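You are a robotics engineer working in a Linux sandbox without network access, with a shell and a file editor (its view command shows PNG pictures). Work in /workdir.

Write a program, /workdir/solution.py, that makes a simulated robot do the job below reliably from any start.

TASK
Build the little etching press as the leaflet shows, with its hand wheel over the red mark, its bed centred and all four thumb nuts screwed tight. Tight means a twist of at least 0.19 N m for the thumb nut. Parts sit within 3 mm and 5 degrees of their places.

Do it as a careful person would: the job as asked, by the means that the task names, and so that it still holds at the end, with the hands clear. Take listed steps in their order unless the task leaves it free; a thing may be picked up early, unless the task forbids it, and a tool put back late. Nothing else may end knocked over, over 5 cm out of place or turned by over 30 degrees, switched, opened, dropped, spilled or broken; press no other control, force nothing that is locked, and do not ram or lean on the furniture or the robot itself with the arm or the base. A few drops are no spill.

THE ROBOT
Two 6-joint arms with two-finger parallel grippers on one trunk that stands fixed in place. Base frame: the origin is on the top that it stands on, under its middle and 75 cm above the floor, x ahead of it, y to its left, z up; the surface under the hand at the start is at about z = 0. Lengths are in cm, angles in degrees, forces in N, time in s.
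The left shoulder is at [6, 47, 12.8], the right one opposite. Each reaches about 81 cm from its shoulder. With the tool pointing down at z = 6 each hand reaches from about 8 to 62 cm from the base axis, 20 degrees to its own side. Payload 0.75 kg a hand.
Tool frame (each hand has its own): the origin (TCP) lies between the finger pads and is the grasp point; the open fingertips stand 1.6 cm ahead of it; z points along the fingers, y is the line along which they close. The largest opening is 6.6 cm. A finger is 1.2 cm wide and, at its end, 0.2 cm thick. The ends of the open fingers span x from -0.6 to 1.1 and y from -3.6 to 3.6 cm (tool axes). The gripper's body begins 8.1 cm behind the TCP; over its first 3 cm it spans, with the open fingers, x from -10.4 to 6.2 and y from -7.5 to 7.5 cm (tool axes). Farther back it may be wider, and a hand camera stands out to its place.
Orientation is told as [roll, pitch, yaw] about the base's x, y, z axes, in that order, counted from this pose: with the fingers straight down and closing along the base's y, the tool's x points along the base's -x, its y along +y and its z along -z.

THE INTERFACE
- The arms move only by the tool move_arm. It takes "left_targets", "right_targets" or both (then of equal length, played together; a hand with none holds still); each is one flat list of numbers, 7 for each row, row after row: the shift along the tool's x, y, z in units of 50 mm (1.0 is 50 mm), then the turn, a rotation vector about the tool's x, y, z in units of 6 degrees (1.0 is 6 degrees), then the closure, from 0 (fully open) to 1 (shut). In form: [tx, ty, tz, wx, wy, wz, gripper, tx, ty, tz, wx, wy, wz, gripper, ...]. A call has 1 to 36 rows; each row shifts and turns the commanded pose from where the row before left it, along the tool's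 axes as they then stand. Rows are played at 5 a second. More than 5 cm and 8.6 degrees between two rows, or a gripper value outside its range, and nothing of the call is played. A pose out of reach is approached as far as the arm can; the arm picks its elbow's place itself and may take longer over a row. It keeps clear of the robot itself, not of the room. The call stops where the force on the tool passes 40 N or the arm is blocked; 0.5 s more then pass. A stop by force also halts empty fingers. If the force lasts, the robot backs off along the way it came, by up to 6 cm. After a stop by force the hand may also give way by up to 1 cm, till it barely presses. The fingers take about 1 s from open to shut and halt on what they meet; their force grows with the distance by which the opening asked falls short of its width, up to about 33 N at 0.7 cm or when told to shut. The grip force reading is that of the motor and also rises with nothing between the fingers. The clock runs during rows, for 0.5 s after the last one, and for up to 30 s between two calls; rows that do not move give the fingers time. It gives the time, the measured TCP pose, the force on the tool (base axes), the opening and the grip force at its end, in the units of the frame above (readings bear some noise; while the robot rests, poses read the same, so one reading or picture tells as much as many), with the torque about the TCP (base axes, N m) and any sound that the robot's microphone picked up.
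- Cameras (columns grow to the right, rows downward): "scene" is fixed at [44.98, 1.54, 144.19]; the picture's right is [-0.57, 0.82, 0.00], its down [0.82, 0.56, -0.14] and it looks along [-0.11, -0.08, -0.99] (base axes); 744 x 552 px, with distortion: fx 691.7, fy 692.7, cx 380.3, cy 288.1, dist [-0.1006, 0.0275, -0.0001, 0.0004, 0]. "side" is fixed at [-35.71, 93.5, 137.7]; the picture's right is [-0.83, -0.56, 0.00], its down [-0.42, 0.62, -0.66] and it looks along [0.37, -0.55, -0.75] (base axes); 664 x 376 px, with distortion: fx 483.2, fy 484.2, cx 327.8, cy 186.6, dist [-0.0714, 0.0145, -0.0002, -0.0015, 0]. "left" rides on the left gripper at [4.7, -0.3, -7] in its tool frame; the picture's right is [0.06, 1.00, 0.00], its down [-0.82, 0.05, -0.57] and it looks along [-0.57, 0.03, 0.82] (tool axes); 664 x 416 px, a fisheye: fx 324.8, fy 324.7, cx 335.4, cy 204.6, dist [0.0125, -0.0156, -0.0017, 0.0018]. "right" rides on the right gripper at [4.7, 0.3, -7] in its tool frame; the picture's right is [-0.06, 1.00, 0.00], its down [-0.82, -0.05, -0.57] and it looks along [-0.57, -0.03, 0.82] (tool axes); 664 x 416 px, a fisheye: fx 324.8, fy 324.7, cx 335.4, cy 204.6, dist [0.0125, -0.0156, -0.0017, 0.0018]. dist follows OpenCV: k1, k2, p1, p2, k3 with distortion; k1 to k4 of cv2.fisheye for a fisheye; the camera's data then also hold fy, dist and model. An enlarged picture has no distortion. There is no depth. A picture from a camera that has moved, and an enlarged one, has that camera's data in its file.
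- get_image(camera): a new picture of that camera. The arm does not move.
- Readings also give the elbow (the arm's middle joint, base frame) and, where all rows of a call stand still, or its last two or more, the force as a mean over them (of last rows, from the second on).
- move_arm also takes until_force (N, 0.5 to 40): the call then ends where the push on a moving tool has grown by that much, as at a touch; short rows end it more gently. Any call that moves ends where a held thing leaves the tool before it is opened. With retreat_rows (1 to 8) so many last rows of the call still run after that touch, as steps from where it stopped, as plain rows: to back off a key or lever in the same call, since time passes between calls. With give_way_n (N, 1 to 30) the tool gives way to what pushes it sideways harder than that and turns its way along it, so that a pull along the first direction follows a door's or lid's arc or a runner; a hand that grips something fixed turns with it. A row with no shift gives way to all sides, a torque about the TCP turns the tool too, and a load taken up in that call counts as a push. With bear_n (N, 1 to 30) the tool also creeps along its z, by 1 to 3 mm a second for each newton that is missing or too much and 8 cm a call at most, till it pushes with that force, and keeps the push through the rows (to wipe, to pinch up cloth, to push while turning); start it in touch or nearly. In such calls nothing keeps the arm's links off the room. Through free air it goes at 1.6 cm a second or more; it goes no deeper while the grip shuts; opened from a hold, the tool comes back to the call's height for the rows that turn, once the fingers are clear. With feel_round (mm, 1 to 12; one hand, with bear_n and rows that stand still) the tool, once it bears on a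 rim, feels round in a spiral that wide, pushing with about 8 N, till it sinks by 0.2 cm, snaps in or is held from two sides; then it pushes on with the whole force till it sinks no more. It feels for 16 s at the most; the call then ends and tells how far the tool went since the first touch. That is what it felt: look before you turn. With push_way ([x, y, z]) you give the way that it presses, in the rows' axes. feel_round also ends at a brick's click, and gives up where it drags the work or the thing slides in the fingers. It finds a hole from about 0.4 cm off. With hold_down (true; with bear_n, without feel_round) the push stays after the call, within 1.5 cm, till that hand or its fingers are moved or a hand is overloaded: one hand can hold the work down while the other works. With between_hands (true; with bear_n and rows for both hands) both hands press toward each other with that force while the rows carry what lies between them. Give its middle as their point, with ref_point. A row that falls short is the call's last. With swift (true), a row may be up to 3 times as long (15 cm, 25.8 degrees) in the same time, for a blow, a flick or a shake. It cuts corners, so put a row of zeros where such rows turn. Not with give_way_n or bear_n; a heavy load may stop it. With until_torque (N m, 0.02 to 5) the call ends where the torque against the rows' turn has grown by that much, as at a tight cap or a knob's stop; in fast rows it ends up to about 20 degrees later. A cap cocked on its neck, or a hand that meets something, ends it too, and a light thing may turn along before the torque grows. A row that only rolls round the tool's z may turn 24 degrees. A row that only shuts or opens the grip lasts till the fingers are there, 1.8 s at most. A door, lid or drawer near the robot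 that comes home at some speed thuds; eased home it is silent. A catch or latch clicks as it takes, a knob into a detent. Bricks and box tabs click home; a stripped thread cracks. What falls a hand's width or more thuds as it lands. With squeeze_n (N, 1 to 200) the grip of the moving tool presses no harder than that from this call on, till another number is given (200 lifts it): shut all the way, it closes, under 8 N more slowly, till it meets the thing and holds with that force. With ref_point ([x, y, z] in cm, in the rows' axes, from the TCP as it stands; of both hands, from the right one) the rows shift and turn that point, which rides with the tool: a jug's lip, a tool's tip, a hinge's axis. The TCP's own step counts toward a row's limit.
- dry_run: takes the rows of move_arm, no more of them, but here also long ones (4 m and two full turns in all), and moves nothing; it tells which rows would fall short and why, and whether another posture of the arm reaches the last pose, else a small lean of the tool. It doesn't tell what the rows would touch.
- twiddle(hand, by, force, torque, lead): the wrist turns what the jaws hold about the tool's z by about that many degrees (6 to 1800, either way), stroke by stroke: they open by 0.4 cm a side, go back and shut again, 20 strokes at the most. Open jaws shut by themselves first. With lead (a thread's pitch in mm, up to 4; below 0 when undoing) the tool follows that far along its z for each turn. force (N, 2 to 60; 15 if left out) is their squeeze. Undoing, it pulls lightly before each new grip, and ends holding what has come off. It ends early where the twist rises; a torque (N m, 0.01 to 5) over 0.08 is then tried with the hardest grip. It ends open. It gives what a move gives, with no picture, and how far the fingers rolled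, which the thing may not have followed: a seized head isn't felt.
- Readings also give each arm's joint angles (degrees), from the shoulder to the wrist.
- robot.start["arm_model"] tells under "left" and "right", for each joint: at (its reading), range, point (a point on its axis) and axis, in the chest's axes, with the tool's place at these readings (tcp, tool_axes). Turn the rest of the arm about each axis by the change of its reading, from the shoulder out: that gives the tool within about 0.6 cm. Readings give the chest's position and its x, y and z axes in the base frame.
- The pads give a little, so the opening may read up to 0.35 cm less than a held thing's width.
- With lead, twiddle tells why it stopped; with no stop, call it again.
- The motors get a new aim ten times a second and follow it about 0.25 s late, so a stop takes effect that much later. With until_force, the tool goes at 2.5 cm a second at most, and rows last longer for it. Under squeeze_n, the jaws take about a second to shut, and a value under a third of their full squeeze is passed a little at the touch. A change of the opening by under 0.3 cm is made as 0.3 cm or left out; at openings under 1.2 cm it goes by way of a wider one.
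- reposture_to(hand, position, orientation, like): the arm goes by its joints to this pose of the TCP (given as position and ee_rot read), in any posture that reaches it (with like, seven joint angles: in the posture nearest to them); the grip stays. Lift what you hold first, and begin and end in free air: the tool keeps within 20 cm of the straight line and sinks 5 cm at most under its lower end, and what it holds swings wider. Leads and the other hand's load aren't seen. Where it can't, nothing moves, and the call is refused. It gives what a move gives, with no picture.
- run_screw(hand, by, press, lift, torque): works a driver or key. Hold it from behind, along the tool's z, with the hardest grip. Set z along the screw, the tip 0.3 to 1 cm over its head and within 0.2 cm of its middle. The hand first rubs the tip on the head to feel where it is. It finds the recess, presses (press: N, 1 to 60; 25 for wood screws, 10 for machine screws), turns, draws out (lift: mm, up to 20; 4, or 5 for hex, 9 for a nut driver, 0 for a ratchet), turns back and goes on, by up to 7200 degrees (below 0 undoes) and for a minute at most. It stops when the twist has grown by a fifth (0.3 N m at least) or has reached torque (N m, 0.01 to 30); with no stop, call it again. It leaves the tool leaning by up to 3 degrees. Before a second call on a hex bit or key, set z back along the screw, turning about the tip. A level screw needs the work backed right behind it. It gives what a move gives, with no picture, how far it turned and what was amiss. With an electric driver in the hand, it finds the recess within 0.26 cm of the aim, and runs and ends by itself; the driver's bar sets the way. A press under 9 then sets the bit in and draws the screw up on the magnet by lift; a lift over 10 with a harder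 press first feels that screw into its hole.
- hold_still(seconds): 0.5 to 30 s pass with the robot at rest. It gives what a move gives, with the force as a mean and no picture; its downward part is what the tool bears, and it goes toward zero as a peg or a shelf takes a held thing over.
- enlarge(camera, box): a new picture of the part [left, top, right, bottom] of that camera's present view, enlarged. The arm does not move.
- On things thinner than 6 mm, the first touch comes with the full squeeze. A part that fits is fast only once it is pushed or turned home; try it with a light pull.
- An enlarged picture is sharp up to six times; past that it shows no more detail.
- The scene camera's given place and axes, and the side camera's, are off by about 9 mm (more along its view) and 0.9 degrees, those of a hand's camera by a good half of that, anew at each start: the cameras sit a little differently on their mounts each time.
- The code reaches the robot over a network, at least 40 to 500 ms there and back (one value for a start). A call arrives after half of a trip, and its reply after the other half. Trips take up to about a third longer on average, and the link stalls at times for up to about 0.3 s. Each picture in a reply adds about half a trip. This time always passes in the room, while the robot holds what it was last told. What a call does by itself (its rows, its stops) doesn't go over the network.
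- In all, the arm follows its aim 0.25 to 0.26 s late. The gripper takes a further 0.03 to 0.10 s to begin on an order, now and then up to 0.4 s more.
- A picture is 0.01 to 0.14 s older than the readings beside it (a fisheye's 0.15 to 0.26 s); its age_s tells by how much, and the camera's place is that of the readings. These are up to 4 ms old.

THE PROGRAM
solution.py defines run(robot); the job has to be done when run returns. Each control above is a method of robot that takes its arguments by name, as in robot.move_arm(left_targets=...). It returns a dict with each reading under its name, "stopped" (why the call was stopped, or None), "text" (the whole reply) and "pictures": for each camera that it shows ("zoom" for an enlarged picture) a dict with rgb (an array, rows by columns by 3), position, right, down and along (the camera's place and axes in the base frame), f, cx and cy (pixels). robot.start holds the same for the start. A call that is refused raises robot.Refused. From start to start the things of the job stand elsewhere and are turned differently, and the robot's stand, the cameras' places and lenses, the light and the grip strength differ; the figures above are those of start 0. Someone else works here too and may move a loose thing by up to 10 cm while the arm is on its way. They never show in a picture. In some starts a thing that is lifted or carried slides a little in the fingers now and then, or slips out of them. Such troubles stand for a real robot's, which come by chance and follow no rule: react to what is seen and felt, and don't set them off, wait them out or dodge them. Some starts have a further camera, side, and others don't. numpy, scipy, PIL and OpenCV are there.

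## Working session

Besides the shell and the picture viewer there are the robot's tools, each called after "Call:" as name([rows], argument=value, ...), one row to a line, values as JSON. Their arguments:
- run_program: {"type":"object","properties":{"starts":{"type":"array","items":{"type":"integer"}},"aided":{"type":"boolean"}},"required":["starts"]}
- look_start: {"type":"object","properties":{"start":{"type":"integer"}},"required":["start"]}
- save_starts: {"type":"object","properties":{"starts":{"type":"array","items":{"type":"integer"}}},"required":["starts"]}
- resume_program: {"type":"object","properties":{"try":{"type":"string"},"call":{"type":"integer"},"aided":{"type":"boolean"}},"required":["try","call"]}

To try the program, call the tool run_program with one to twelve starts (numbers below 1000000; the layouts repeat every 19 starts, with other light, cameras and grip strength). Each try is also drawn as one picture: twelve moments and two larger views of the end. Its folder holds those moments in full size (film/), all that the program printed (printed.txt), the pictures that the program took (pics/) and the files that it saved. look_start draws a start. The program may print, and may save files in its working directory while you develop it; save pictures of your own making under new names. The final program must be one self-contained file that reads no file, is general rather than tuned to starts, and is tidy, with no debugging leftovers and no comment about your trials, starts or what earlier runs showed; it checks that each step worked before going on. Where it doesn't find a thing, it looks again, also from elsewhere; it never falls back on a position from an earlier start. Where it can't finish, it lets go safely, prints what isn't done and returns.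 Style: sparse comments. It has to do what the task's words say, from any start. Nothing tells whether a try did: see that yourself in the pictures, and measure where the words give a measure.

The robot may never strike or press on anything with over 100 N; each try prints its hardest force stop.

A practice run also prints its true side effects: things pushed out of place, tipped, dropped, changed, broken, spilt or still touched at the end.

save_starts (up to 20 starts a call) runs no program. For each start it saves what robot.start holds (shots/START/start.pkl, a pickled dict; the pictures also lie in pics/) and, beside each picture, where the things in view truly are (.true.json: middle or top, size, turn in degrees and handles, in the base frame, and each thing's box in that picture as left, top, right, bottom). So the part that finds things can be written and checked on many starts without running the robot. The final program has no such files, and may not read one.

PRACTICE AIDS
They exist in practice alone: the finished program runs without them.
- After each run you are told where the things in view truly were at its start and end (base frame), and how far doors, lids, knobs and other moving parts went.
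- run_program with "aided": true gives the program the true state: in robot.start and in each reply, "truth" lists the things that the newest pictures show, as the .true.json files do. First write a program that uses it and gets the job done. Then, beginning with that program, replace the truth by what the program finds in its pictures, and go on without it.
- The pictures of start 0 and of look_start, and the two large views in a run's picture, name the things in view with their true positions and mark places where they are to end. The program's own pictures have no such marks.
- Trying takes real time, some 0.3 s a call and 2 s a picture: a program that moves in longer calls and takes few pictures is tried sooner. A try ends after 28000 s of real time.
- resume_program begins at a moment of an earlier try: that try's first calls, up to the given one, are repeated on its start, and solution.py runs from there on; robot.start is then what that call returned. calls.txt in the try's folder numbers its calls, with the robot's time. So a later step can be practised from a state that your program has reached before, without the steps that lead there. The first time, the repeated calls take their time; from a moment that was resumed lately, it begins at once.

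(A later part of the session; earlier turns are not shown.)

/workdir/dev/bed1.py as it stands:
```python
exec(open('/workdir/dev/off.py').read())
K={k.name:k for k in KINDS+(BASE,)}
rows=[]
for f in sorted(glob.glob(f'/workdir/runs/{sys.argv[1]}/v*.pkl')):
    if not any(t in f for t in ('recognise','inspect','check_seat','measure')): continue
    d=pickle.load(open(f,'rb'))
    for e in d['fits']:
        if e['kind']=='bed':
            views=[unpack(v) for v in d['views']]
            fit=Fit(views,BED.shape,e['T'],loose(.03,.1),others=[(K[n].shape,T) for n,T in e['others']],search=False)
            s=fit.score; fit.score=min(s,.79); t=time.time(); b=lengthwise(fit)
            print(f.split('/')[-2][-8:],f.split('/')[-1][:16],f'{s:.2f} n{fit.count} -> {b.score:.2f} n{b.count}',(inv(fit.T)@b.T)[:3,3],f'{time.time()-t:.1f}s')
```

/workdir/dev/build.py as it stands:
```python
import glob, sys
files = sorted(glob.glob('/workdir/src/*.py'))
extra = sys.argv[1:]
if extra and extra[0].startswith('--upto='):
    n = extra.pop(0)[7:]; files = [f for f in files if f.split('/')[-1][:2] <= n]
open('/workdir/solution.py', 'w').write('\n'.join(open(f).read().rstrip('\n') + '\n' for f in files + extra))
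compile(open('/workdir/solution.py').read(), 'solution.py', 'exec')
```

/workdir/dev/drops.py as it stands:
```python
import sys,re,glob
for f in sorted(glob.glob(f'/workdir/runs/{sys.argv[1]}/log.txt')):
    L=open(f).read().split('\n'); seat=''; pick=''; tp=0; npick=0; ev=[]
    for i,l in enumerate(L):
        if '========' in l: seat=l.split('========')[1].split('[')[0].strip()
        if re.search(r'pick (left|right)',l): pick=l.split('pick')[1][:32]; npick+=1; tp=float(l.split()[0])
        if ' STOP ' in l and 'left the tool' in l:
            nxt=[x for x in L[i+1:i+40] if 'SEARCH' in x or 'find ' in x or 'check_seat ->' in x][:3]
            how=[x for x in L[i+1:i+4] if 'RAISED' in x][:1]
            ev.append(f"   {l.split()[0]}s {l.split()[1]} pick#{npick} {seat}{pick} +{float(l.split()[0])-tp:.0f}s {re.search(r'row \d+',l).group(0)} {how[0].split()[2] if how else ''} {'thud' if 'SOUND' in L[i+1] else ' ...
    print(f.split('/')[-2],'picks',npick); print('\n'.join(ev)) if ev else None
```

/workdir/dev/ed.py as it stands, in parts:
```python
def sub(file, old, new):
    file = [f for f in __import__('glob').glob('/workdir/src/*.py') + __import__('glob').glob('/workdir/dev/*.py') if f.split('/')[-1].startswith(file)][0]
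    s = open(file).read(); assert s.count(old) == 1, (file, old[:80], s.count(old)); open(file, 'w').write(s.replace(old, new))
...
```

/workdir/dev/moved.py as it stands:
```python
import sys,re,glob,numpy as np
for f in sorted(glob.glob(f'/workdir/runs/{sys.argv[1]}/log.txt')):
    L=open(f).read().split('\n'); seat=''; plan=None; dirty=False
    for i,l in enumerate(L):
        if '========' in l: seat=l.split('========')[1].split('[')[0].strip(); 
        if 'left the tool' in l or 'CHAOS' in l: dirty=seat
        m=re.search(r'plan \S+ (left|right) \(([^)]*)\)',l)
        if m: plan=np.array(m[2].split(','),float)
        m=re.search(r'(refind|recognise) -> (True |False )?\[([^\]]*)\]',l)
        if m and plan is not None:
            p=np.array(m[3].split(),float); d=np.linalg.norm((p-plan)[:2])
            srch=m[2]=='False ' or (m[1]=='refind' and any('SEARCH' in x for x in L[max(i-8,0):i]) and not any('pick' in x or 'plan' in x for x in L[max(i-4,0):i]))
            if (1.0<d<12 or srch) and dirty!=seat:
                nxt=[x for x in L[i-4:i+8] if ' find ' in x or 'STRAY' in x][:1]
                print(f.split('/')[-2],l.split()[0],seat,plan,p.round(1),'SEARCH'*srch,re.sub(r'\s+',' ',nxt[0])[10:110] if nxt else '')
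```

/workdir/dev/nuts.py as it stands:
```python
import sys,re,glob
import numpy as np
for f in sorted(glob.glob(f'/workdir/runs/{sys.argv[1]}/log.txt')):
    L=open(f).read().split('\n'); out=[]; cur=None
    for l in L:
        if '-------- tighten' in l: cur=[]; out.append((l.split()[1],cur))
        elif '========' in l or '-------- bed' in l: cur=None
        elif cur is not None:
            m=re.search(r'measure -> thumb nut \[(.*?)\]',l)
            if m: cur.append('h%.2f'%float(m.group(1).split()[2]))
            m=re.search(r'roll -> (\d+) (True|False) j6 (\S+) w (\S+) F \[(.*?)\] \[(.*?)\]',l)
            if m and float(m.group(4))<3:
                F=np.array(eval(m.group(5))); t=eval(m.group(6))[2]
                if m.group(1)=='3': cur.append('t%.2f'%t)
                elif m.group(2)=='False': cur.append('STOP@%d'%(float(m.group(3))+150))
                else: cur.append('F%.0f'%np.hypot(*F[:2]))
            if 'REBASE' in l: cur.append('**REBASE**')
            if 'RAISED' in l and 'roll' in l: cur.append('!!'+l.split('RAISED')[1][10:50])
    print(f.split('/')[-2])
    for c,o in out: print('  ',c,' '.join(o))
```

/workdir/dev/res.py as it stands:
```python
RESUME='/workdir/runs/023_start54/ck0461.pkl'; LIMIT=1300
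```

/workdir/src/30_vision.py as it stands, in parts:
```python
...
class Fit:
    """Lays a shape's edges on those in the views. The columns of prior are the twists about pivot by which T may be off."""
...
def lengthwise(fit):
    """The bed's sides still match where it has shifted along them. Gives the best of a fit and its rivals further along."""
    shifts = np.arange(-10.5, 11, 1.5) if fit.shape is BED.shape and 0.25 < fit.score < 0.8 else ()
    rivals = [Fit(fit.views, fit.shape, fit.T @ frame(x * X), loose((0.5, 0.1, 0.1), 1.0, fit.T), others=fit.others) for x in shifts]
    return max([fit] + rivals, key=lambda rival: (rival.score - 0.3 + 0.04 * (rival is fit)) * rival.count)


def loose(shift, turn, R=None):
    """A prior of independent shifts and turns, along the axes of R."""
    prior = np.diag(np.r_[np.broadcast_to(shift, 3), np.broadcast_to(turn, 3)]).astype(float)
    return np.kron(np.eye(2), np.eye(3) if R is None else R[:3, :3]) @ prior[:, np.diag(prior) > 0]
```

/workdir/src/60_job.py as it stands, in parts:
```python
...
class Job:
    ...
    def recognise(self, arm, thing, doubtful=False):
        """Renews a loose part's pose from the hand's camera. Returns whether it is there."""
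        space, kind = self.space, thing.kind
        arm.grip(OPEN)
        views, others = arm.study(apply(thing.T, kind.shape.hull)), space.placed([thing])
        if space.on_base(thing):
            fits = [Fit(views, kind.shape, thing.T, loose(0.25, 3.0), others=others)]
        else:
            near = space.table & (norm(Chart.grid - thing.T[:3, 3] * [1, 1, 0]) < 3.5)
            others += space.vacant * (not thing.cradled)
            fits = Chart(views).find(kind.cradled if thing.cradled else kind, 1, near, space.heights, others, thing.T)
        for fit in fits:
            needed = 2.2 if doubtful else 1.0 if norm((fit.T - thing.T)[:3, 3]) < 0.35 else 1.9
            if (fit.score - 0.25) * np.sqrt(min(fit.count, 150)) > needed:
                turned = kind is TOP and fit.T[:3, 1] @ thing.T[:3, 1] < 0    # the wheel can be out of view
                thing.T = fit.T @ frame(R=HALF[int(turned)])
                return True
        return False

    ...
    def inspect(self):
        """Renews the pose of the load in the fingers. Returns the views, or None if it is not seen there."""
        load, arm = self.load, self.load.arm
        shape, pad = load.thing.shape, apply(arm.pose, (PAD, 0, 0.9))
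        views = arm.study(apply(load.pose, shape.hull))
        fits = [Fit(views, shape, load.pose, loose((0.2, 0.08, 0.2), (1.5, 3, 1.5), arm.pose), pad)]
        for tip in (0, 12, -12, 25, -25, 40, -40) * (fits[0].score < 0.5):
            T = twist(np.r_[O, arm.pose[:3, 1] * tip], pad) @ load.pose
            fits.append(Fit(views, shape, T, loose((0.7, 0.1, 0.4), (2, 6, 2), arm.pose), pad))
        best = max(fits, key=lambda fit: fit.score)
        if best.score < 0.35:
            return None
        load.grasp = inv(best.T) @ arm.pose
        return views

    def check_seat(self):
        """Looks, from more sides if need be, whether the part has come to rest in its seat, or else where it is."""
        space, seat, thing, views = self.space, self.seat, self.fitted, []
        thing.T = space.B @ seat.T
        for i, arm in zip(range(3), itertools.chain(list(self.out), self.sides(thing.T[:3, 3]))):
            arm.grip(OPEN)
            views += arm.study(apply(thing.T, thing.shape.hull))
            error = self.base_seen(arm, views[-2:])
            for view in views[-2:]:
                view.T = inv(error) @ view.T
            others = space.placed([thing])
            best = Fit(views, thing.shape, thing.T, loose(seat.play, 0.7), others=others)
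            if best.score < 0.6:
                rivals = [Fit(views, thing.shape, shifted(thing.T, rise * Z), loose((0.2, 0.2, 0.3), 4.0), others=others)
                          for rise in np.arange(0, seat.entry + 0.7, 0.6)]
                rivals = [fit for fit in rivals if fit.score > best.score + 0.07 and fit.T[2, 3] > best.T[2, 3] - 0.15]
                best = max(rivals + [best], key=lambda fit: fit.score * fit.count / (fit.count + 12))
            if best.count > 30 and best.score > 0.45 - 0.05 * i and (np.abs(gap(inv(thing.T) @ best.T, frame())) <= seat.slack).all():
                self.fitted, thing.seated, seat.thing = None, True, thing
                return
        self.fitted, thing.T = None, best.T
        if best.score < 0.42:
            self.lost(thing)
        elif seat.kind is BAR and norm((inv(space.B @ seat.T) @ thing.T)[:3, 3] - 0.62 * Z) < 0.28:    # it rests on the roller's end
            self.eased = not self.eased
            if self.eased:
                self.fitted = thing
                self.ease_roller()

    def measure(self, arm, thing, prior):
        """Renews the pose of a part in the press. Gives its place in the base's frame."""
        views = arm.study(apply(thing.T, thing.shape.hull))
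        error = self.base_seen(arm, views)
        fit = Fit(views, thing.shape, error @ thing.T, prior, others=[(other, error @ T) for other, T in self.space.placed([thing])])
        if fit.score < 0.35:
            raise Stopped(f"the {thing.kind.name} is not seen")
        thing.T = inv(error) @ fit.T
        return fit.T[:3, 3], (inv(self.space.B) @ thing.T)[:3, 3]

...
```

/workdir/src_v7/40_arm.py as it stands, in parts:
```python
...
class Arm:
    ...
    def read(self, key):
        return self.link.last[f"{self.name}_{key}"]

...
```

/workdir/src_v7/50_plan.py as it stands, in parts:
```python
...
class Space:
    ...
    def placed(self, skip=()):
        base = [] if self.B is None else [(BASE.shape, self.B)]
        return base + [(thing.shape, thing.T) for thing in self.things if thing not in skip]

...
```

```bash
cd /workdir && cp -r src src_v8 && cat dev/ed.py && python3 - <<'E'
exec(open('dev/ed.py').read())
sub('60',"        for fit in fits:\n            needed =","        for fit in map(lengthwise, fits):\n            needed =")
sub('60',"best = max(fits, key=lambda fit: fit.score)\n        if best.score < 0.35:","best = lengthwise(max(fits, key=lambda fit: fit.score))\n        if best.score < 0.35:")
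sub('60',"            best = Fit(views, thing.shape, thing.T, loose(seat.play, 0.7), others=others)\n","            best = lengthwise(Fit(views, thing.shape, thing.T, loose(seat.play, 0.7), others=others))\n")
sub('60',"        fit = Fit(views, thing.shape, error @ thing.T, prior, others=[(other, error @ T) for other, T in self.space.placed([thing])])\n","        others = [(other, error @ T) for other, T in self.space.placed([thing])]\n        fit = lengthwise(Fit(views, thing.shape, error @ thing.T, prior, others=others))\n")
E
grep -n lengthwise src/*.py; cat src/30_vision.py | sed -n 120,251p
```

```text
def sub(file, old, new):
    file = [f for f in __import__('glob').glob('/workdir/src/*.py') + __import__('glob').glob('/workdir/dev/*.py') if f.split('/')[-1].startswith(file)][0]
    s = open(file).read(); assert s.count(old) == 1, (file, old[:80], s.count(old)); open(file, 'w').write(s.replace(old, new))
def cut(file, start, end, new):
    file = [f for f in __import__('glob').glob('/workdir/src/*.py') + __import__('glob').glob('/workdir/dev/*.py') if f.split('/')[-1].startswith(file)][0]
    s = open(file).read(); assert s.count(start) == 1, (file, start, s.count(start)); i = s.index(start); j = s.index(end, i) if end else len(s); open(file, 'w').write(s[:i] + new + s[j:])
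src/30_vision.py:240:def lengthwise(fit):
src/60_job.py:259:        for fit in map(lengthwise, fits):
src/60_job.py:299:        best = lengthwise(max(fits, key=lambda fit: fit.score))
src/60_job.py:316:            best = lengthwise(Fit(views, thing.shape, thing.T, loose(seat.play, 0.7), others=others))
src/60_job.py:339:        fit = lengthwise(Fit(views, thing.shape, error @ thing.T, prior, others=others))
    def __init__(self, view, shape, T, pivot, others, swell=0.0):
        eye = apply(inv(T), view.T[:3, 3])
        P, tangent, colour = shape.outline(eye)
        keep = np.flatnonzero(view.sees(apply(T, P), others))
        beyond = P + 0.3 * unit(P - eye) * (shape.edges[:, 6:7] != 0)
        keep = keep[~shape.hides(eye, beyond[keep])]
        P, tangent = apply(T, (P + swell * (P - shape.edges[:, :3]))[keep]), tangent[keep] @ T[:3, :3].T
        uv = view.project(P)
        G = np.stack([view.project(P + 1e-3 * a) - uv for a in (X, Y, Z)], -1) / 1e-3
        along = np.einsum("nij,nj->ni", G, tangent)
        scale = norm(G.reshape(-1, 6))
        clear = np.flatnonzero(norm(along) > 0.12 * scale)
        if len(clear):    # edges that fall together in the picture count once
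            cell = np.floor(uv[clear] / (0.5 * shape.spacing * scale.mean())).astype(int)
            way = np.floor(np.arctan2(along[clear, 1], along[clear, 0]) * 4 / np.pi).astype(int) % 4
            clear = clear[np.sort(np.unique((cell[:, 0] * 4096 + cell[:, 1]) * 4 + way, return_index=True)[1])]
        self.view, self.index, self.uv, self.colour = view, keep[clear], uv[clear], colour[keep[clear]]
        self.normal = unit(along[clear])[:, ::-1] * [1, -1]
        G, arm, spoke = G[clear], P[clear] - pivot, P[clear] - apply(T, shape.edges[self.index, :3])
        self.J = np.concatenate([G, np.radians(np.cross(arm[:, None], G)), G @ spoke[..., None]], -1)
        self.Jn = np.einsum("ni,nij->nj", self.normal, self.J)

    def support(self, twists, level):
        """How much edge there is under the trace after each of the twists."""
        total, twists = np.zeros(len(twists)), np.c_[twists, np.ones(len(twists))].astype(np.float32)
        way = np.round(np.arctan2(self.normal[:, 1], self.normal[:, 0]) * 8 / np.pi) % 8
        every = 1 + len(self.uv) // 250
        for colour in np.unique(self.colour):
            maps = self.view.edge_maps(COLOURS[colour])[level]
            i = np.flatnonzero(self.colour == colour)[::every]
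            motion = np.dstack([self.J[i], self.uv[i]]) / 2 ** level
            motion[:, 1, -1] += way[i] * maps.shape[1]
            u, v = (np.einsum("ti,in->tn", twists, np.ascontiguousarray(motion[:, k].T, np.float32)) for k in (0, 1))
            total += every / 255 * cv2.remap(maps.reshape(-1, maps.shape[2]), u, v, cv2.INTER_NEAREST).sum(1)
        return total

    def measure(self, reach):
        """Along each normal: the offset of the likeliest edge, and its strength from 0 to 1."""
        t = np.arange(-reach - 3, reach + 4)
        line = self.uv[:, None] + self.normal[:, None] * t[:, None]
        side = self.normal[:, None, ::-1] * [1, -1]
        rgb = self.view.sample(line)
        profile = tone((rgb + self.view.sample(line - 1.5 * side) + self.view.sample(line + 1.5 * side)) / 3)
        match = np.zeros(rgb.shape[:2])
        for colour in np.unique(self.colour):
            match[self.colour == colour] = likeness(rgb[self.colour == colour], COLOURS[colour])
        slope = norm(profile[:, 2:] - profile[:, :-2]) / 2
        before, here, after = slope[:, 1:-3], slope[:, 2:-2], slope[:, 3:-1]
        strength = here ** 2 / (here ** 2 + 2.5 ** 2) * (0.1 + 0.9 * np.maximum(match[:, :-6], match[:, 6:]))
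        strength *= (here >= before) & (here > after)
        rank = strength * (1 + 0.12 * np.log(here + 1)) * np.exp(-(t[3:-3] / reach) ** 2)
        i, j = np.arange(len(rank)), rank.argmax(1)
        curve = np.minimum(before[i, j] - 2 * here[i, j] + after[i, j], -1e-6)
        return t[3:-3][j] + np.clip(0.5 * (before[i, j] - after[i, j]) / curve, -0.5, 0.5), strength[i, j]


class Fit:
    """Lays a shape's edges on those in the views. The columns of prior are the twists about pivot by which T may be off."""

    SWELL = 0.04    # round bodies look thicker or thinner by their facets and by what they mirror

    def __init__(self, views, shape, T, prior, pivot=None, others=(), search=True):
        self.views, self.shape, self.others = views, shape, others
        self.pivot = T[:3, 3].copy() if pivot is None else pivot
        if shape.spin:
            prior = np.c_[prior, shape.spin * np.r_[np.radians(np.cross(T[:3, 2], self.pivot - T[:3, 3])), T[:3, 2]]]
        self.start, self.prior = T, block_diag(prior, self.SWELL)
        self.x = np.zeros(self.prior.shape[1])
        self.T, self.score, self.count = T, 0.0, 0
        self.cov = prior @ prior.T
        if search:
            self.search()
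        self.refine()

    def traces(self):
        d = self.prior @ self.x
        self.T = twist(d, self.pivot) @ self.start
        found = [Trace(view, self.shape, self.T, self.pivot + d[:3], self.others, d[6]) for view in self.views]
        return [trace for trace in found if len(trace.uv) > 3]

    def search(self):
        spread = np.eye(len(self.x))
        for _ in range(2):
            traces = self.traces()
            if not traces:
                return
            count = sum(len(trace.uv) for trace in traces)
            crowd = self.x + 1.3 * RNG.normal(size=(1500, len(self.x))) @ spread.T
            crowd[0] = self.x
            blur = [np.sqrt(np.mean(np.sum((trace.Jn @ self.prior @ spread) ** 2, 1))) for trace in traces]
            stiff = sum((trace.Jn @ self.prior).T @ (trace.Jn @ self.prior) / b ** 2 for trace, b in zip(traces, blur)) / count
            for share in (0.3, 0.15, 0.08, 0.04, 0.04):
                levels = [int(np.clip(np.round(np.log2(share * b + 1e-9)), 0, 5)) for b in blur]
                worth = sum(trace.support((crowd - self.x) @ self.prior.T, level) for trace, level in zip(traces, levels))
                worth = worth / count - 0.004 * np.sum(crowd ** 2, 1)
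                best = crowd[np.argsort(-worth)[:60]]
                jitter = np.linalg.cholesky(np.linalg.inv(stiff * len(self.x) / share ** 2 + 6 * np.eye(len(self.x))))
                crowd = np.r_[best, np.repeat(best, 10, 0) + RNG.normal(size=(600, len(self.x))) @ jitter.T]
            self.x = best[0]
            spread = 0.25 * spread

    def refine(self):
        for reach, width in ((7, 3.0), (4, 1.5), (3, 0.9), (3, 0.7)):
            traces = self.traces()
            if not traces:
                return
            offset, strength = np.concatenate([trace.measure(reach) for trace in traces], 1)
            J = np.concatenate([trace.Jn for trace in traces]) @ self.prior
            step = np.zeros(len(self.x))
            for _ in range(5):
                weight = 0.4 * strength / (1 + ((offset - J @ step) / width) ** 2) ** 2
                H = J.T @ (weight[:, None] * J) + np.eye(len(step))
                step = np.linalg.solve(H, J.T @ (weight * offset) - self.x)
            self.x = self.x + step
        self.T = twist(self.prior @ self.x, self.pivot) @ self.start
        self.cov = self.prior[:6] @ np.linalg.inv(H) @ self.prior[:6].T
        self.count = len(offset)
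        self.score = float(np.mean(strength * np.exp(-((offset - J @ step) / 1.3) ** 2)))


def lengthwise(fit):
    """The bed's sides still match where it has shifted along them. Gives the best of a fit and its rivals further along."""
    shifts = np.arange(-10.5, 11, 1.5) if fit.shape is BED.shape and 0.25 < fit.score < 0.8 else ()
    rivals = [Fit(fit.views, fit.shape, fit.T @ frame(x * X), loose((0.5, 0.1, 0.1), 1.0, fit.T), others=fit.others) for x in shifts]
    return max([fit] + rivals, key=lambda rival: (rival.score - 0.3 + 0.04 * (rival is fit)) * rival.count)


def loose(shift, turn, R=None):
    """A prior of independent shifts and turns, along the axes of R."""
    prior = np.diag(np.r_[np.broadcast_to(shift, 3), np.broadcast_to(turn, 3)]).astype(float)
    return np.kron(np.eye(2), np.eye(3) if R is None else R[:3, :3]) @ prior[:, np.diag(prior) > 0]
```

```bash
cd /workdir && (timeout 560 python3 dev/bed1.py '025*' > /tmp/bed025.txt 2>&1; wc -l /tmp/bed025.txt; cat /tmp/bed025.txt | cut -c1-110 | head -120)
```

```text
64 /tmp/bed025.txt
start102 v0410_recognise. 0.93 n182 -> 0.93 n182 [-0. -0. -0.] 1.2s
start102 v0419_inspect.pk 0.78 n146 -> 0.78 n146 [0. 0. 0.] 0.7s
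start102 v0430_check_seat 0.86 n191 -> 0.87 n190 [0.07 0.   0.04] 1.1s
start102 v0435_measure.pk 0.82 n282 -> 0.83 n282 [-0.01 -0.    0.03] 1.4s
start102 v1198_measure.pk 0.79 n231 -> 0.79 n231 [0. 0. 0.] 1.3s
start103 v0436_recognise. 0.95 n172 -> 0.95 n174 [-0.03 -0.    0.01] 1.1s
start103 v0445_inspect.pk 0.85 n139 -> 0.85 n143 [ 0.03  0.   -0.  ] 0.7s
start103 v0455_recognise. 0.94 n174 -> 0.94 n174 [ 0.01  0.   -0.  ] 1.1s
start103 v0466_inspect.pk 0.86 n141 -> 0.86 n141 [ 0.  0. -0.] 0.7s
start103 v0476_recognise. 0.94 n172 -> 0.94 n175 [-0.02 -0.    0.  ] 0.9s
start103 v0485_inspect.pk 0.87 n138 -> 0.87 n138 [ 0.  0. -0.] 0.6s
start103 v0496_check_seat 0.90 n180 -> 0.89 n180 [ 0.01 -0.    0.01] 1.1s
start103 v0501_measure.pk 0.86 n277 -> 0.86 n278 [-0.   -0.    0.01] 1.0s
start103 v1305_measure.pk 0.78 n231 -> 0.78 n231 [0. 0. 0.] 1.3s
start105 v0362_recognise. 0.93 n177 -> 0.93 n178 [-0.  0.  0.] 1.0s
start105 v0371_inspect.pk 0.79 n140 -> 0.79 n140 [0. 0. 0.] 0.6s
start105 v0379_check_seat 0.89 n182 -> 0.90 n181 [0.07 0.   0.02] 1.0s
start105 v0384_measure.pk 0.87 n276 -> 0.87 n277 [-0.01 -0.    0.01] 1.2s
start105 v0398_measure.pk 0.88 n278 -> 0.88 n279 [-0.01 -0.    0.01] 1.2s
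start105 v1163_measure.pk 0.83 n235 -> 0.79 n235 [0. 0. 0.] 1.2s
start106 v0450_recognise. 0.94 n170 -> 0.94 n171 [-0.03 -0.    0.  ] 0.7s
start106 v0461_inspect.pk 0.78 n144 -> 0.78 n144 [0. 0. 0.] 0.5s
start106 v0473_check_seat 0.91 n176 -> 0.90 n176 [0.02 0.   0.  ] 1.1s
start106 v0478_measure.pk 0.86 n269 -> 0.86 n268 [-0.   -0.    0.01] 1.3s
start106 v1333_measure.pk 0.78 n227 -> 0.78 n227 [0. 0. 0.] 1.3s
start109 v0444_recognise. 0.94 n169 -> 0.94 n169 [-0.  0. -0.] 1.1s
start109 v0454_inspect.pk 0.84 n142 -> 0.84 n141 [-0.  0. -0.] 0.7s
start109 v0470_check_seat 0.92 n175 -> 0.93 n176 [-0.01 -0.    0.  ] 1.1s
start109 v0475_measure.pk 0.86 n274 -> 0.86 n273 [-0.  0.  0.] 1.2s
start109 v1256_measure.pk 0.82 n226 -> 0.79 n226 [0. 0. 0.] 1.1s
start111 v0508_recognise. 0.90 n180 -> 0.90 n181 [-0.05 -0.    0.01] 1.1s
start111 v0519_inspect.pk 0.88 n141 -> 0.88 n143 [-0.03 -0.    0.  ] 0.7s
start111 v0523_inspect.pk 0.78 n141 -> 0.78 n141 [0. 0. 0.] 0.7s
start111 v0533_check_seat 0.83 n179 -> 0.85 n179 [ 0.02 -0.    0.03] 1.1s
start111 v0538_measure.pk 0.82 n273 -> 0.83 n273 [-0.02  0.    0.04] 1.3s
start111 v0551_measure.pk 0.81 n279 -> 0.79 n279 [0. 0. 0.] 1.2s
start111 v1381_measure.pk 0.77 n229 -> 0.77 n229 [0. 0. 0.] 1.2s
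start112 v0467_recognise. 0.93 n183 -> 0.93 n183 [ 0. -0. -0.] 1.0s
start112 v0478_inspect.pk 0.88 n142 -> 0.88 n142 [-0. -0.  0.] 0.5s
start112 v0488_recognise. 0.95 n178 -> 0.95 n181 [ 0.03 -0.   -0.  ] 1.0s
start112 v0500_inspect.pk 0.86 n143 -> 0.86 n145 [ 0.01 -0.   -0.  ] 0.7s
start112 v0510_recognise. 0.93 n181 -> 0.93 n183 [ 0.02 -0.   -0.  ] 1.2s
start112 v0519_inspect.pk 0.86 n147 -> 0.86 n148 [ 0.01  0.   -0.  ] 0.8s
start112 v0523_inspect.pk 0.81 n152 -> 0.79 n152 [0. 0. 0.] 0.8s
start112 v0531_check_seat 0.86 n186 -> 0.87 n186 [0.09 0.   0.04] 1.2s
start112 v0536_measure.pk 0.82 n272 -> 0.82 n276 [-0.01  0.    0.03] 1.3s
start112 v0550_measure.pk 0.87 n279 -> 0.87 n281 [-0.    0.    0.01] 1.3s
start112 v1330_measure.pk 0.74 n231 -> 0.74 n231 [0. 0. 0.] 1.2s
start113 v0417_recognise. 0.93 n178 -> 0.93 n179 [-0.04  0.    0.  ] 1.0s
start113 v0426_inspect.pk 0.90 n142 -> 0.90 n142 [ 0. -0. -0.] 0.8s
start113 v0438_check_seat 0.91 n181 -> 0.92 n181 [-0.02  0.    0.01] 1.2s
start113 v0443_measure.pk 0.87 n274 -> 0.87 n276 [-0.   -0.    0.01] 1.3s
start113 v1176_measure.pk 0.81 n229 -> 0.79 n229 [0. 0. 0.] 1.3s
_start98 v0464_recognise. 0.93 n178 -> 0.93 n178 [ 0. -0. -0.] 1.2s
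_start98 v0474_inspect.pk 0.80 n141 -> 0.79 n141 [0. 0. 0.] 0.8s
_start98 v0486_check_seat 0.87 n182 -> 0.87 n182 [0.03 0.   0.01] 1.4s
_start98 v0491_measure.pk 0.85 n274 -> 0.86 n272 [-0.   -0.    0.01] 1.3s
_start98 v0506_measure.pk 0.86 n274 -> 0.86 n274 [-0.  0.  0.] 1.2s
_start98 v1301_measure.pk 0.80 n231 -> 0.79 n231 [0. 0. 0.] 1.2s
_start99 v0425_recognise. 0.93 n178 -> 0.93 n180 [ 0.04 -0.   -0.01] 1.0s
_start99 v0434_inspect.pk 0.89 n143 -> 0.89 n144 [ 0.01  0.   -0.  ] 0.7s
_start99 v0451_check_seat 0.93 n181 -> 0.93 n180 [-0.01 -0.    0.  ] 1.1s
_start99 v0456_measure.pk 0.89 n277 -> 0.89 n278 [ 0. -0. -0.] 1.3s
_start99 v1245_measure.pk 0.84 n235 -> 0.84 n236 [ 0. -0. -0.] 1.3s
```

```bash
cd /workdir && python3 dev/nuts.py '026*' | cut -c1-150 | head -50; python3 dev/drops.py '026*' | cut -c1-170 | head -30; python3 dev/moved.py '026*' | cut -c1-170 | head; ls runs/026_start129/ck* | tr '\n' ' '; cat dev/trace.py | head -80
```

```text
026_start114
   c725 h0.72 F1 h0.63 F1 h0.53 F1 h0.43 F1 h0.32 F0 h0.24 F2 h0.13 F1 h0.07 F3 h0.02 STOP@98 t0.22 t0.24 t0.29 t0.28 t0.21 t0.23 t0.18 t0.14 t0.10 t-
   c876 h0.75 F1 h0.64 F0 h0.54 F2 h0.47 F1 h0.35 F0 h0.23 F1 h0.14 F3 h0.08 F2 h0.02 STOP@85 t0.22 t0.18 t0.22 t0.23 t0.28 t0.33 t0.31 t0.36 t0.32 t0
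   c1012 h0.72 F1 h0.63 F1 h0.54 F1 h0.44 F1 h0.33 F0 h0.25 F1 h0.14 F1 h0.09 F2 h0.04 STOP@93 t0.22 t0.21 t0.25 t0.32 t0.34 t0.40 h-0.01
   c1142 h0.76 F1 h0.63 F3 h0.55 F1 h0.48 F3 h0.33 F1 h0.26 F3 h0.13 F3 h0.10 F3 h0.04 STOP@116 t0.22 t0.22 t0.27 t0.35 t0.35 t0.36 t0.46 h-0.01
026_start115
   c731 h0.76 F1 h0.64 F1 h0.50 F1 **REBASE** h0.44 F1 h0.40 F2 h0.25 F1 h0.14 F3 h0.07 F2 **REBASE** h0.01 STOP@141 t0.19 t0.23 t0.23 t0.26 t0.27 t0.
   c879 h0.71 F2 h0.63 F3 h0.51 F1 h0.43 F2 h0.32 F3 h0.25 F1 h0.13 F1 h0.06 F2 h0.01 STOP@88 t0.15 t0.23 t0.24 t0.26 t0.29 t0.35 t0.25 t0.32 t0.29 t0
   c1018 h0.71 F1 h0.64 F1 h0.55 F1 h0.46 F0 h0.34 F0 h0.23 F1 h0.13 F1 h0.07 F0 h0.02 STOP@111 t0.19 t0.20 t0.27 t0.29 t0.32 t0.37 t0.31 t0.32 t0.31 
   c1177 h0.76 F2 h0.65 F0 h0.55 F1 h0.44 F2 h0.34 F0 h0.27 F1 h0.15 F2 h0.08 F6 h0.02 STOP@122 t0.24 t0.30 t0.31 t0.33 t0.32 t0.35 t0.29 t0.37 t0.29 
026_start116
   c659 h0.75 F1 h0.63 F0 h0.52 F1 h0.42 F2 h0.32 F0 h0.23 F0 h0.13 F4 h0.07 F1 h0.01 STOP@116 t0.20 t0.20 t0.25 t0.32 t0.31 t0.40 h-0.03
   c786 h0.71 F1 h0.62 F2 h0.53 F1 h0.45 F0 h0.35 F2 h0.24 F2 h0.11 F2 h0.09 F1 h0.01 STOP@119 t0.19 t0.25 t0.27 t0.31 t0.37 t0.39 h-0.02
   c920 h0.76 F1 h0.63 F1 h0.56 F1 h0.47 F0 h0.34 F2 h0.28 F1 h0.17 F6 h0.10 F2 h0.06 STOP@98 t0.21 t0.23 t0.29 t0.30 t0.32 t0.41 h0.00
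   c1097 h0.74 F3 h0.65 F1 h0.56 F1 h0.43 F2 h0.35 F2 h0.24 F1 h0.15 F4 h0.11 F6 h0.04 STOP@124 t0.18 t0.26 t0.23 t0.26 t0.31 t0.38 h-0.03
026_start119
   c666 h0.71 F2 h0.61 F1 h0.53 F2 h0.43 F1 h0.33 F0 h0.24 F2 h0.14 F3 h0.08 F3 h0.03 STOP@87 t0.19 t0.22 t0.25 t0.30 t0.36 t0.39 h-0.02
   c795 h0.74 F1 h0.63 F3 h0.55 F1 h0.45 F0 h0.34 F1 h0.24 F2 h0.16 F3 h0.08 F1 h0.03 STOP@98 t0.20 t0.21 t0.21 t0.30 t0.30 t0.34 t0.37 t0.43 h-0.02
   c931 h0.70 F2 h0.63 F2 h0.54 F1 h0.45 F1 h0.34 F1 h0.27 F0 h0.15 F0 h0.10 F1 h0.04 STOP@123 t0.17 t0.24 t0.28 t0.33 t0.37 t0.40 h-0.00
   c1137 h0.74 F1 h0.66 F1 h0.56 F3 h0.45 F2 h0.35 F3 h0.27 F1 h0.15 F1 h0.11 F4 h0.05 STOP@114 t0.18 t0.23 t0.29 t0.35 t0.39 h0.01
026_start120
   c666 h0.72 F1 h0.63 F0 h0.58 F1 h0.47 F1 h0.35 F1 h0.26 F2 h0.13 F0 h0.06 F1 h0.02 STOP@168 t0.16 t0.21 t0.20 t0.27 t0.32 t0.32 t0.39 h-0.03
   c814 h0.72 F1 h0.63 F1 h0.55 F1 h0.45 F3 h0.35 F1 h0.25 F1 h0.18 F1 h0.08 F1 h0.01 STOP@105 t0.20 t0.22 t0.30 t0.35 t0.36 t0.29 t0.25 t0.22 t0.13 t
   c953 h0.73 F1 h0.62 F2 h0.54 F1 h0.46 F1 h0.33 F2 h0.25 F1 h0.16 F2 h0.09 F4 h0.03 STOP@112 t0.20 t0.23 t0.23 t0.34 t0.32 t0.38 h-0.04
   c1098 h0.74 F2 h0.65 F1 h0.55 F2 h0.43 F1 h0.35 F1 h0.24 F2 h0.13 F1 h0.08 F0 h0.02 STOP@135 t0.17 t0.19 t0.26 t0.29 t0.26 t0.34 t0.37 t0.45 h-0.01
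026_start123
   c686 h0.72 F1 h0.64 F1 h0.52 F1 h0.43 F2 h0.33 F1 h0.23 F2 h0.15 F1 h0.08 F3 h0.01 STOP@117 t0.15 t0.22 t0.24 t0.29 t0.27 t0.31 t0.37 t0.42 h-0.02
   c852 h0.77 F0 h0.67 F4 h0.51 F0 h0.49 F3 h0.33 F1 h0.27 F0 h0.14 F0 h0.08 F1 h0.02 STOP@87 t0.20 t0.27 t0.28 t0.31 t0.29 t0.38 h-0.03
   c1009 h0.75 F3 h0.64 F1 h0.56 F1 h0.47 F1 h0.35 F3 h0.27 F1 h0.15 F2 h0.11 F1 h0.04 STOP@110 t0.20 t0.19 t0.23 t0.31 t0.35 t0.37 t0.39 h-0.00
   c1162 h0.73 F5 h0.67 F2 h0.56 F1 h0.46 F2 h0.39 F2 h0.25 F1 h0.15 F0 h0.08 F2 h0.04 STOP@92 t0.20 t0.24 t0.28 t0.32 t0.35 t0.40 h-0.00
026_start126
   c670 h0.73 F1 h0.63 F2 h0.53 F1 h0.46 F1 h0.35 F1 h0.25 F2 h0.14 F1 h0.09 F1 h0.02 STOP@145 t-0.04 t0.04 t0.06 t0.12 t0.18 t0.19 t0.22 t0.23 t0.24 
   c829 h0.72 F2 h0.65 F1 h0.56 F1 h0.47 F1 h0.37 F1 h0.28 F1 h0.17 F2 h0.09 F1 h0.04 STOP@113 t0.18 t0.17 t0.22 t0.26 t0.26 t0.37 t0.39 h-0.01
   c974 h0.75 F1 h0.63 F1 h0.57 F3 h0.47 F1 h0.34 F1 h0.24 F2 h0.17 F1 h0.11 F1 h0.00 STOP@126 t0.15 t0.18 t0.20 t0.30 t0.28 t0.31 t0.42 h-0.01
   c1128 h0.75 F4 h0.67 F1 h0.57 F1 h0.47 F2 h0.38 F4 h0.27 F3 h0.16 F2 h0.10 F4 h0.05 STOP@96 t0.22 t0.23 t0.28 t0.35 t0.37 t0.38 h-0.01
026_start127
   c629 h0.71 F1 h0.62 F1 h0.50 F2 h0.43 F1 h0.33 F2 h0.23 F1 h0.14 F1 h0.08 F5 h0.02 STOP@126 t0.23 t0.26 t0.34 t0.35 t0.43 h-0.03
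   c768 h0.75 F1 h0.66 F0 h0.57 F2 h0.44 F1 h0.37 F0 h0.25 F2 h0.17 F3 h0.08 F2 h0.02 STOP@101 t0.22 t0.20 t0.30 t0.31 t0.38 h-0.02
   c899 h0.71 F1 h0.64 F1 h0.55 F2 h0.45 F1 h0.36 F0 h0.25 F2 h0.15 F3 h0.09 F2 h0.01 STOP@124 t0.23 t0.28 t0.34 t0.42 h-0.02
   c1046 h0.76 F2 h0.63 F0 h0.54 F3 h0.44 F0 h0.32 F0 h0.25 F0 h0.13 F2 h0.08 F2 h0.02 STOP@118 t0.17 t0.21 t0.23 t0.26 t0.34 t0.36 t0.35 t0.45 h-0.04
026_start129
026_start131
   c758 h0.72 F3 h0.63 F1 h0.55 F2 h0.43 F1 h0.33 F0 h0.24 F0 h0.12 F1 h0.08 F1 h0.03 STOP@136 t0.22 t0.21 t0.28 t0.29 t0.35 t0.36 t0.39 h-0.02
   c883 h0.73 F2 h0.63 F4 h0.53 F2 h0.44 F2 h0.34 F2 h0.23 F1 h0.12 F1 h0.05 F10 h0.03 STOP@111 t0.20 t0.26 t0.30 t0.29 t0.33 t0.38 h-0.03
   c1009 h0.73 F2 h0.64 F2 h0.54 F1 h0.47 F2 h0.35 F1 h0.26 F0 h0.15 F3 h0.08 F1 h0.03 STOP@97 t0.14 t0.19 t0.25 t0.28 t0.36 t0.31 t0.43 h-0.01
   c1137 h0.74 F2 h0.62 F2 h0.51 F4 h0.45 F1 h0.33 F4 h0.23 F2 h0.14 F5 h0.06 F2 h-0.01 STOP@119 t0.18 t0.24 t0.26 t0.32 t0.32 t0.37 t0.46 h-0.04
026_start114 picks 24
026_start115 picks 28
026_start116 picks 23
026_start119 picks 26
   1831s c1048 pick#23 thumb nut right (18.8,-36.5,0.9) l8 e132  +12s row 6 glide  -> search SEARCH  [ 19.48 -36.04 0. ] ; find  next 0.00 | 0.57 [ 15.47 -36.09 0.87] yaw
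026_start120 picks 26
026_start123 picks 26
026_start126 picks 25
026_start127 picks 21
026_start129 picks 15
   690s c377 pick#10 bed right (27.9,-16.6,1.4) l0 e95 r +12s row 6 go  -> search SEARCH  [28.38 -7.87 0. ] ; find  next 0.50 | 0.74 [ 28.61 -15.72 1.4 ] yaw-2 tilt0.1
026_start131 picks 27
026_start114 832 bed [ 33.6 -21.9   1.4] [ 33.6 -21.9   1.4] SEARCH note bed STRAY [ 37.2 -26.6 1.4] t0
026_start120 543 sleeve [ 46.4 -28.3   1.4] [ 46.4 -28.3   1.4] SEARCH note sleeve STRAY [ 45.3 -21.2 1.5] t0
026_start127 273 bearing block [23.4 17.2  2.3] [23.4 17.2  2.3] SEARCH note bearing block STRAY [23.8 11. 2.3] t0
runs/026_start129/ck0104.pkl runs/026_start129/ck0136.pkl runs/026_start129/ck0166.pkl runs/026_start129/ck0194.pkl runs/026_start129/ck0220.pkl runs/026_start129/ck0249.pkl runs/026_start129/ck0278.pkl runs/026_start129/ck0308.pkl runs/026_start129/ck0338.pkl runs/026_start129/ck0366.pkl runs/026_start129/ck0391.pkl runs/026_start129/ck0500.pkl import pickle, time, traceback
np.set_printoptions(precision=2, suppress=True, linewidth=220)
class Dev: job = None; depth = 0; fits = []; n = 0; f = None; pics = 0; truth = {}
def log(*a):
    if Dev.f is None: Dev.f = open('log.txt', 'w')
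    print(f"{Dev.job.link.last['clock'] if Dev.job else 0:6.0f} c{Dev.n}", ' ' * Dev.depth, *a, file=Dev.f, flush=True)
def pose_s(T): return f"{T[:3, 3]} yaw{heading(T[:3, 0]):.0f} tilt{angle(T[:3, 2], Z):.1f}"
_fit = Fit.__init__
def fit_init(self, *a, **k): _fit(self, *a, **k); Dev.fits.append(self)
Fit.__init__ = fit_init
import resource
LIMIT = 2900
_call = Link.call
def call(self, control, **k):
    if self.last['clock'] > LIMIT: raise SystemError('too long')
    r = _call(self, control, **k); Dev.n += 1
    if r.get('stopped') or any('out of reach' in key for key in r): log('STOP', control, (r.get('stopped') or '')[:150], [(key, str(r[key])[:150]) for key in r if 'reach' in key])
    for t in r.get('truth') or []: Dev.truth.setdefault(t['name'], []).append((Dev.n, t))
    for key in r:
        if 'sound' in key or 'heard' in key: log('SOUND', r[key])
    return r
Link.call = call
def draw(v, fits):
    im = np.ascontiguousarray(v.rgb[..., ::-1]).copy()
    for f in fits:
        t = Trace(v, f.shape, f.T, f.T[:3, 3], f.others, f.x[-1] * f.SWELL)
        if len(t.uv) > 3:
            for u, o, s in zip(t.uv, *t.measure(3)): cv2.circle(im, tuple((u * 16).round().astype(int)), 20, (0, 255, 0) if s > .4 and abs(o) < 1 else (255, 0, 255), -1, cv2.LINE_AA, 4)
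    return im
def pack(v): return dict(png=cv2.imencode('.png', v.rgb)[1], T=v.T, f=v.f, c=v.c, dist=v.dist, fisheye=v.fisheye, blind=[(s.hull[:, 1].__abs__().min() * 2, T) for s, T in v.blind[:1]])
def kind_of(shape): return ([k.name for k in KINDS + (BASE,) if k.shape is shape] + [k.name + '+' for k in KINDS if k.cradled and k.cradled.shape is shape] + ['notch' if shape is NOTCH else 'press'])[0]
def report(tag, fits):
    best = {}
    for f in fits:
        if f.shape not in best or f.score > best[f.shape].score: best[f.shape] = f
    for s, f in best.items(): log(f'  fit {kind_of(s)} {f.score:.2f} n{f.count} d{gap(f.T, f.start)} s{f.x[-1] * 4:.0f} all', *[f'{g.score:.2f}' for g in fits if g.shape is s][:14])
    views = max((f.views for f in fits), key=len, default=[])
    if views:
        name = f'v{Dev.n:04d}_{tag}'
        cv2.imwrite(name + '.jpg', np.vstack([draw(v, best.values()) for v in views[:2]]))
        pickle.dump(dict(views=[pack(v) for v in views], fits=[dict(kind=kind_of(f.shape), T=f.T, start=f.start, score=f.score, others=[(kind_of(s), T) for s, T in f.others if any(k.shape is s for k in KINDS + (BASE,))]) for f in best.values()]), open(name + '.pkl', 'wb'))
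def wrap(cls, name, before=None, after=None, fits=False):
    inner = getattr(cls, name)
    def outer(self, *a, **k):
        if before: log(name, before(self, *a, **k))
        n = len(Dev.fits); Dev.depth += 1
        try: r = inner(self, *a, **k)
        except Exception as e: log(name, 'RAISED', repr(e)); raise
        finally: Dev.depth -= 1
        if fits: report(name, Dev.fits[n:]); del Dev.fits[n:]
        if after: log(name, '->', after(self, r, *a, **k))
        return r
    setattr(cls, name, outer)
NAMES = {'bearing block': BLOCK, 'lower press roller': LOWER, 'thin bed roller': THIN, 'spacer sleeve': SLEEVE, 'press bed': BED, 'top press roller': TOP, 'bridge bar': BAR, 'thumb nut': NUT}
def true(job, thing, T=None):
    T = thing.T if T is None else T; base = [(round(c[0] - 32.85) + 27.85, c[1] - 18.5) for k, v in Dev.truth.items() if k.startswith('lower') for c in [v[0][1]['centre']]]
    ts = [t for k, v in Dev.truth.items() if NAMES.get(k) is thing.kind for n, t in v if n > Dev.n - 3]
    if not ts or not base: return ''
    c = apply(T, (thing.shape.hull.min(0) + thing.shape.hull.max(0)) / 2); off = np.r_[job.space.B[:2, 3] - base[0], 0]
    t = min(ts, key=lambda t: norm(t['centre'] + off - c)); d = t['centre'] + off - c
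    return f" TRUE {d.round(1)} t{t.get('tilt')}" if norm(d) < 4 else ''
def mv(m): return f"{m.arm.name} ({m.pose[0, 3]:.1f},{m.pose[1, 3]:.1f},{m.pose[2, 3]:.1f}) l{angle(m.hover[:3, 2], -Z):.0f} e{m.arm.body.joints(m.hover)[0, 2]:.0f} r{m.rise:.2f} o{m.opening}"
_job = Job.__init__
def job_init(self, robot):
    Dev.start = dict(robot.start, pictures={k: dict(v, rgb=np.zeros_like(v['rgb'])[:, :, :1].astype(np.uint8).copy()) for k, v in robot.start['pictures'].items() if k in ('left', 'right')})
    _job(self, robot); Dev.job = self
Job.__init__ = job_init
def save(job):
    sp = job.space; Dev.fits.clear()
    d = dict(last={k: v for k, v in job.link.last.items() if k != 'pictures'}, start=Dev.start, n=Dev.n,
        arms=[dict(x=a.body.x, sightings=a.body.sightings, **{k: getattr(a, k) for k in ('closure', 'order', 'aim', 'way', 'bias')}) for a in job.arms],
        out=[a in job.out for a in job.arms], space={k: getattr(sp, k) for k in ('B', 'outer', 'far')}, table=np.packbits(sp.table), heights=np.round(sp.heights * 10).astype(np.uint8),
        things=[(t.kind.name, t.T, t.seated, t.cradled) for t in sp.things], cradles=[([k.name for k in KINDS if k.cradle is s][0], T) for s, T in sp.vacant], tight=[s.tight for s in job.seats],
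        seats=[sp.things.index(s.thing) if s.thing else None for s in job.seats],
        load=job.load and (job.arms.index(job.load.arm), job.load.thing.kind.name, job.load.grasp, job.load.width))
    pickle.dump(d, open(f'ck{Dev.n:04d}.pkl', 'wb'))
def restore(robot, file):
    d = pickle.load(open(file, 'rb')); K = {k.name: k for k in KINDS}
    class Old: start = d['start']
    job = Job(Old); sp = job.space; Dev.start = d['start']; Dev.n = d['n']
```

```bash
cd /workdir && echo "RESUME='/workdir/runs/026_start129/ck0391.pkl'; LIMIT=1100" > dev/res.py; python3 dev/build.py dev/trace.py dev/res.py
```

```text
(no output)
```

Call:
resume_program(try="026_start129", call=391, aided=true)

```text
start 129: the program ran to its end; ended at 1104 s after 230 calls; force stops 0; side effects: none; picture: runs/027_start129/film.png
truly, at the start (base frame, cm): bearing block middle [42.3, 15.7, 2.3], turned -94.0 degrees; bearing block middle [13.8, 6.3, 1.5], turned -9.0 degrees; bearing block middle [22.3, 21.5, 2.3], turned -90.0 degrees; bearing block middle [40.9, 27.9, 2.3], turned -12.0 degrees; lower press roller middle [32.9, 17.0, 2.6], turned 180.0 degrees; thin bed roller middle [30.8, 32.0, 2.0], turned 180.0 degrees; thin bed roller middle [36.8, 32.0, 2.0], turned 180.0 degrees; spacer sleeve middle [41.8, -30.8, 1.5], turned 93.0 degrees; spacer sleeve middle [40.4, -8.2, 1.5], turned -177.0 degrees; spacer sleeve middle [19.9, -49.7, 0.7], turned 52.0 degrees; spacer sleeve middle [13.8, -34.7, 0.7], turned 135.0 degrees; press bed middle [28.3, -16.3, 1.4], turned -90.0 degrees; top press roller middle [34.9, -31.6, 3.9], turned -180.0 degrees; bridge bar middle [22.3, 29.3, 1.3], turned 179.0 degrees; bridge bar middle [26.8, 40.8, 1.1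], turned -167.0 degrees; thumb nut middle [42.7, -35.0, 1.7], turned -49.0 degrees
truly, at the end (base frame, cm): bearing block middle [27.8, 3.6, 3.5], turned 90.0 degrees; bearing block middle [27.8, -6.6, 3.5], turned 90.0 degrees; bearing block middle [27.8, -6.5, 7.9], turned 90.0 degrees; bearing block middle [27.8, 3.6, 7.9], turned -90.0 degrees; lower press roller middle [27.8, -1.5, 4.3], turned -180.0 degrees; thin bed roller middle [35.3, -1.4, 5.0], turned 180.0 degrees; thin bed roller middle [20.3, -1.4, 5.0], turned 0.0 degrees; spacer sleeve middle [24.8, 3.5, 5.7], turned 61.0 degrees; spacer sleeve middle [24.8, -6.5, 5.7], turned -6.0 degrees; spacer sleeve middle [30.8, -6.5, 5.7], turned -96.0 degrees; spacer sleeve middle [30.9, 3.5, 5.7], turned 0.0 degrees; press bed middle [27.9, -1.5, 6.4], turned 90.0 degrees; top press roller middle [27.8, -3.2, 8.7], turned 180.0 degrees; bridge bar middle [22.3, 29.3, 1.3], turned 179.0 degrees; bridge bar middle [26.8, 40.9, 1.1], turned -167.0 degrees; thumb nut middle [42.7, -35.0, 1.7], turned -49.0 degrees
CRASH aims[-1:] * rest)
    ~~~~~~~~~^^^^^^^^^^^^^^^^^^^^^^^^^
  File "solution.py", line 1066, in play
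    self.command("move_arm", **{f"{self.name}_targets": [float(v) for v in rows[i:i + 7 * 36]]}, **options)
    ~~~~~~~~~~~~^^^^^^^^^^^^^^^^^^^^^^^^^^^^^^^^^^^^^^^^^^^^^^^^^^^^^^^^^^^^^^^^^^^^^^^^^^^^^^^^^^^^^^^^^^^
  File "solution.py", line 1039, in command
    reply = self.link.call(control, **arguments)
  File "solution.py", line 2116, in call
    if self.last['clock'] > LIMIT: raise SystemError('too long')
                                   ^^^^^^^^^^^^^^^^^^^^^^^^^^^^^
SystemError: too long
```

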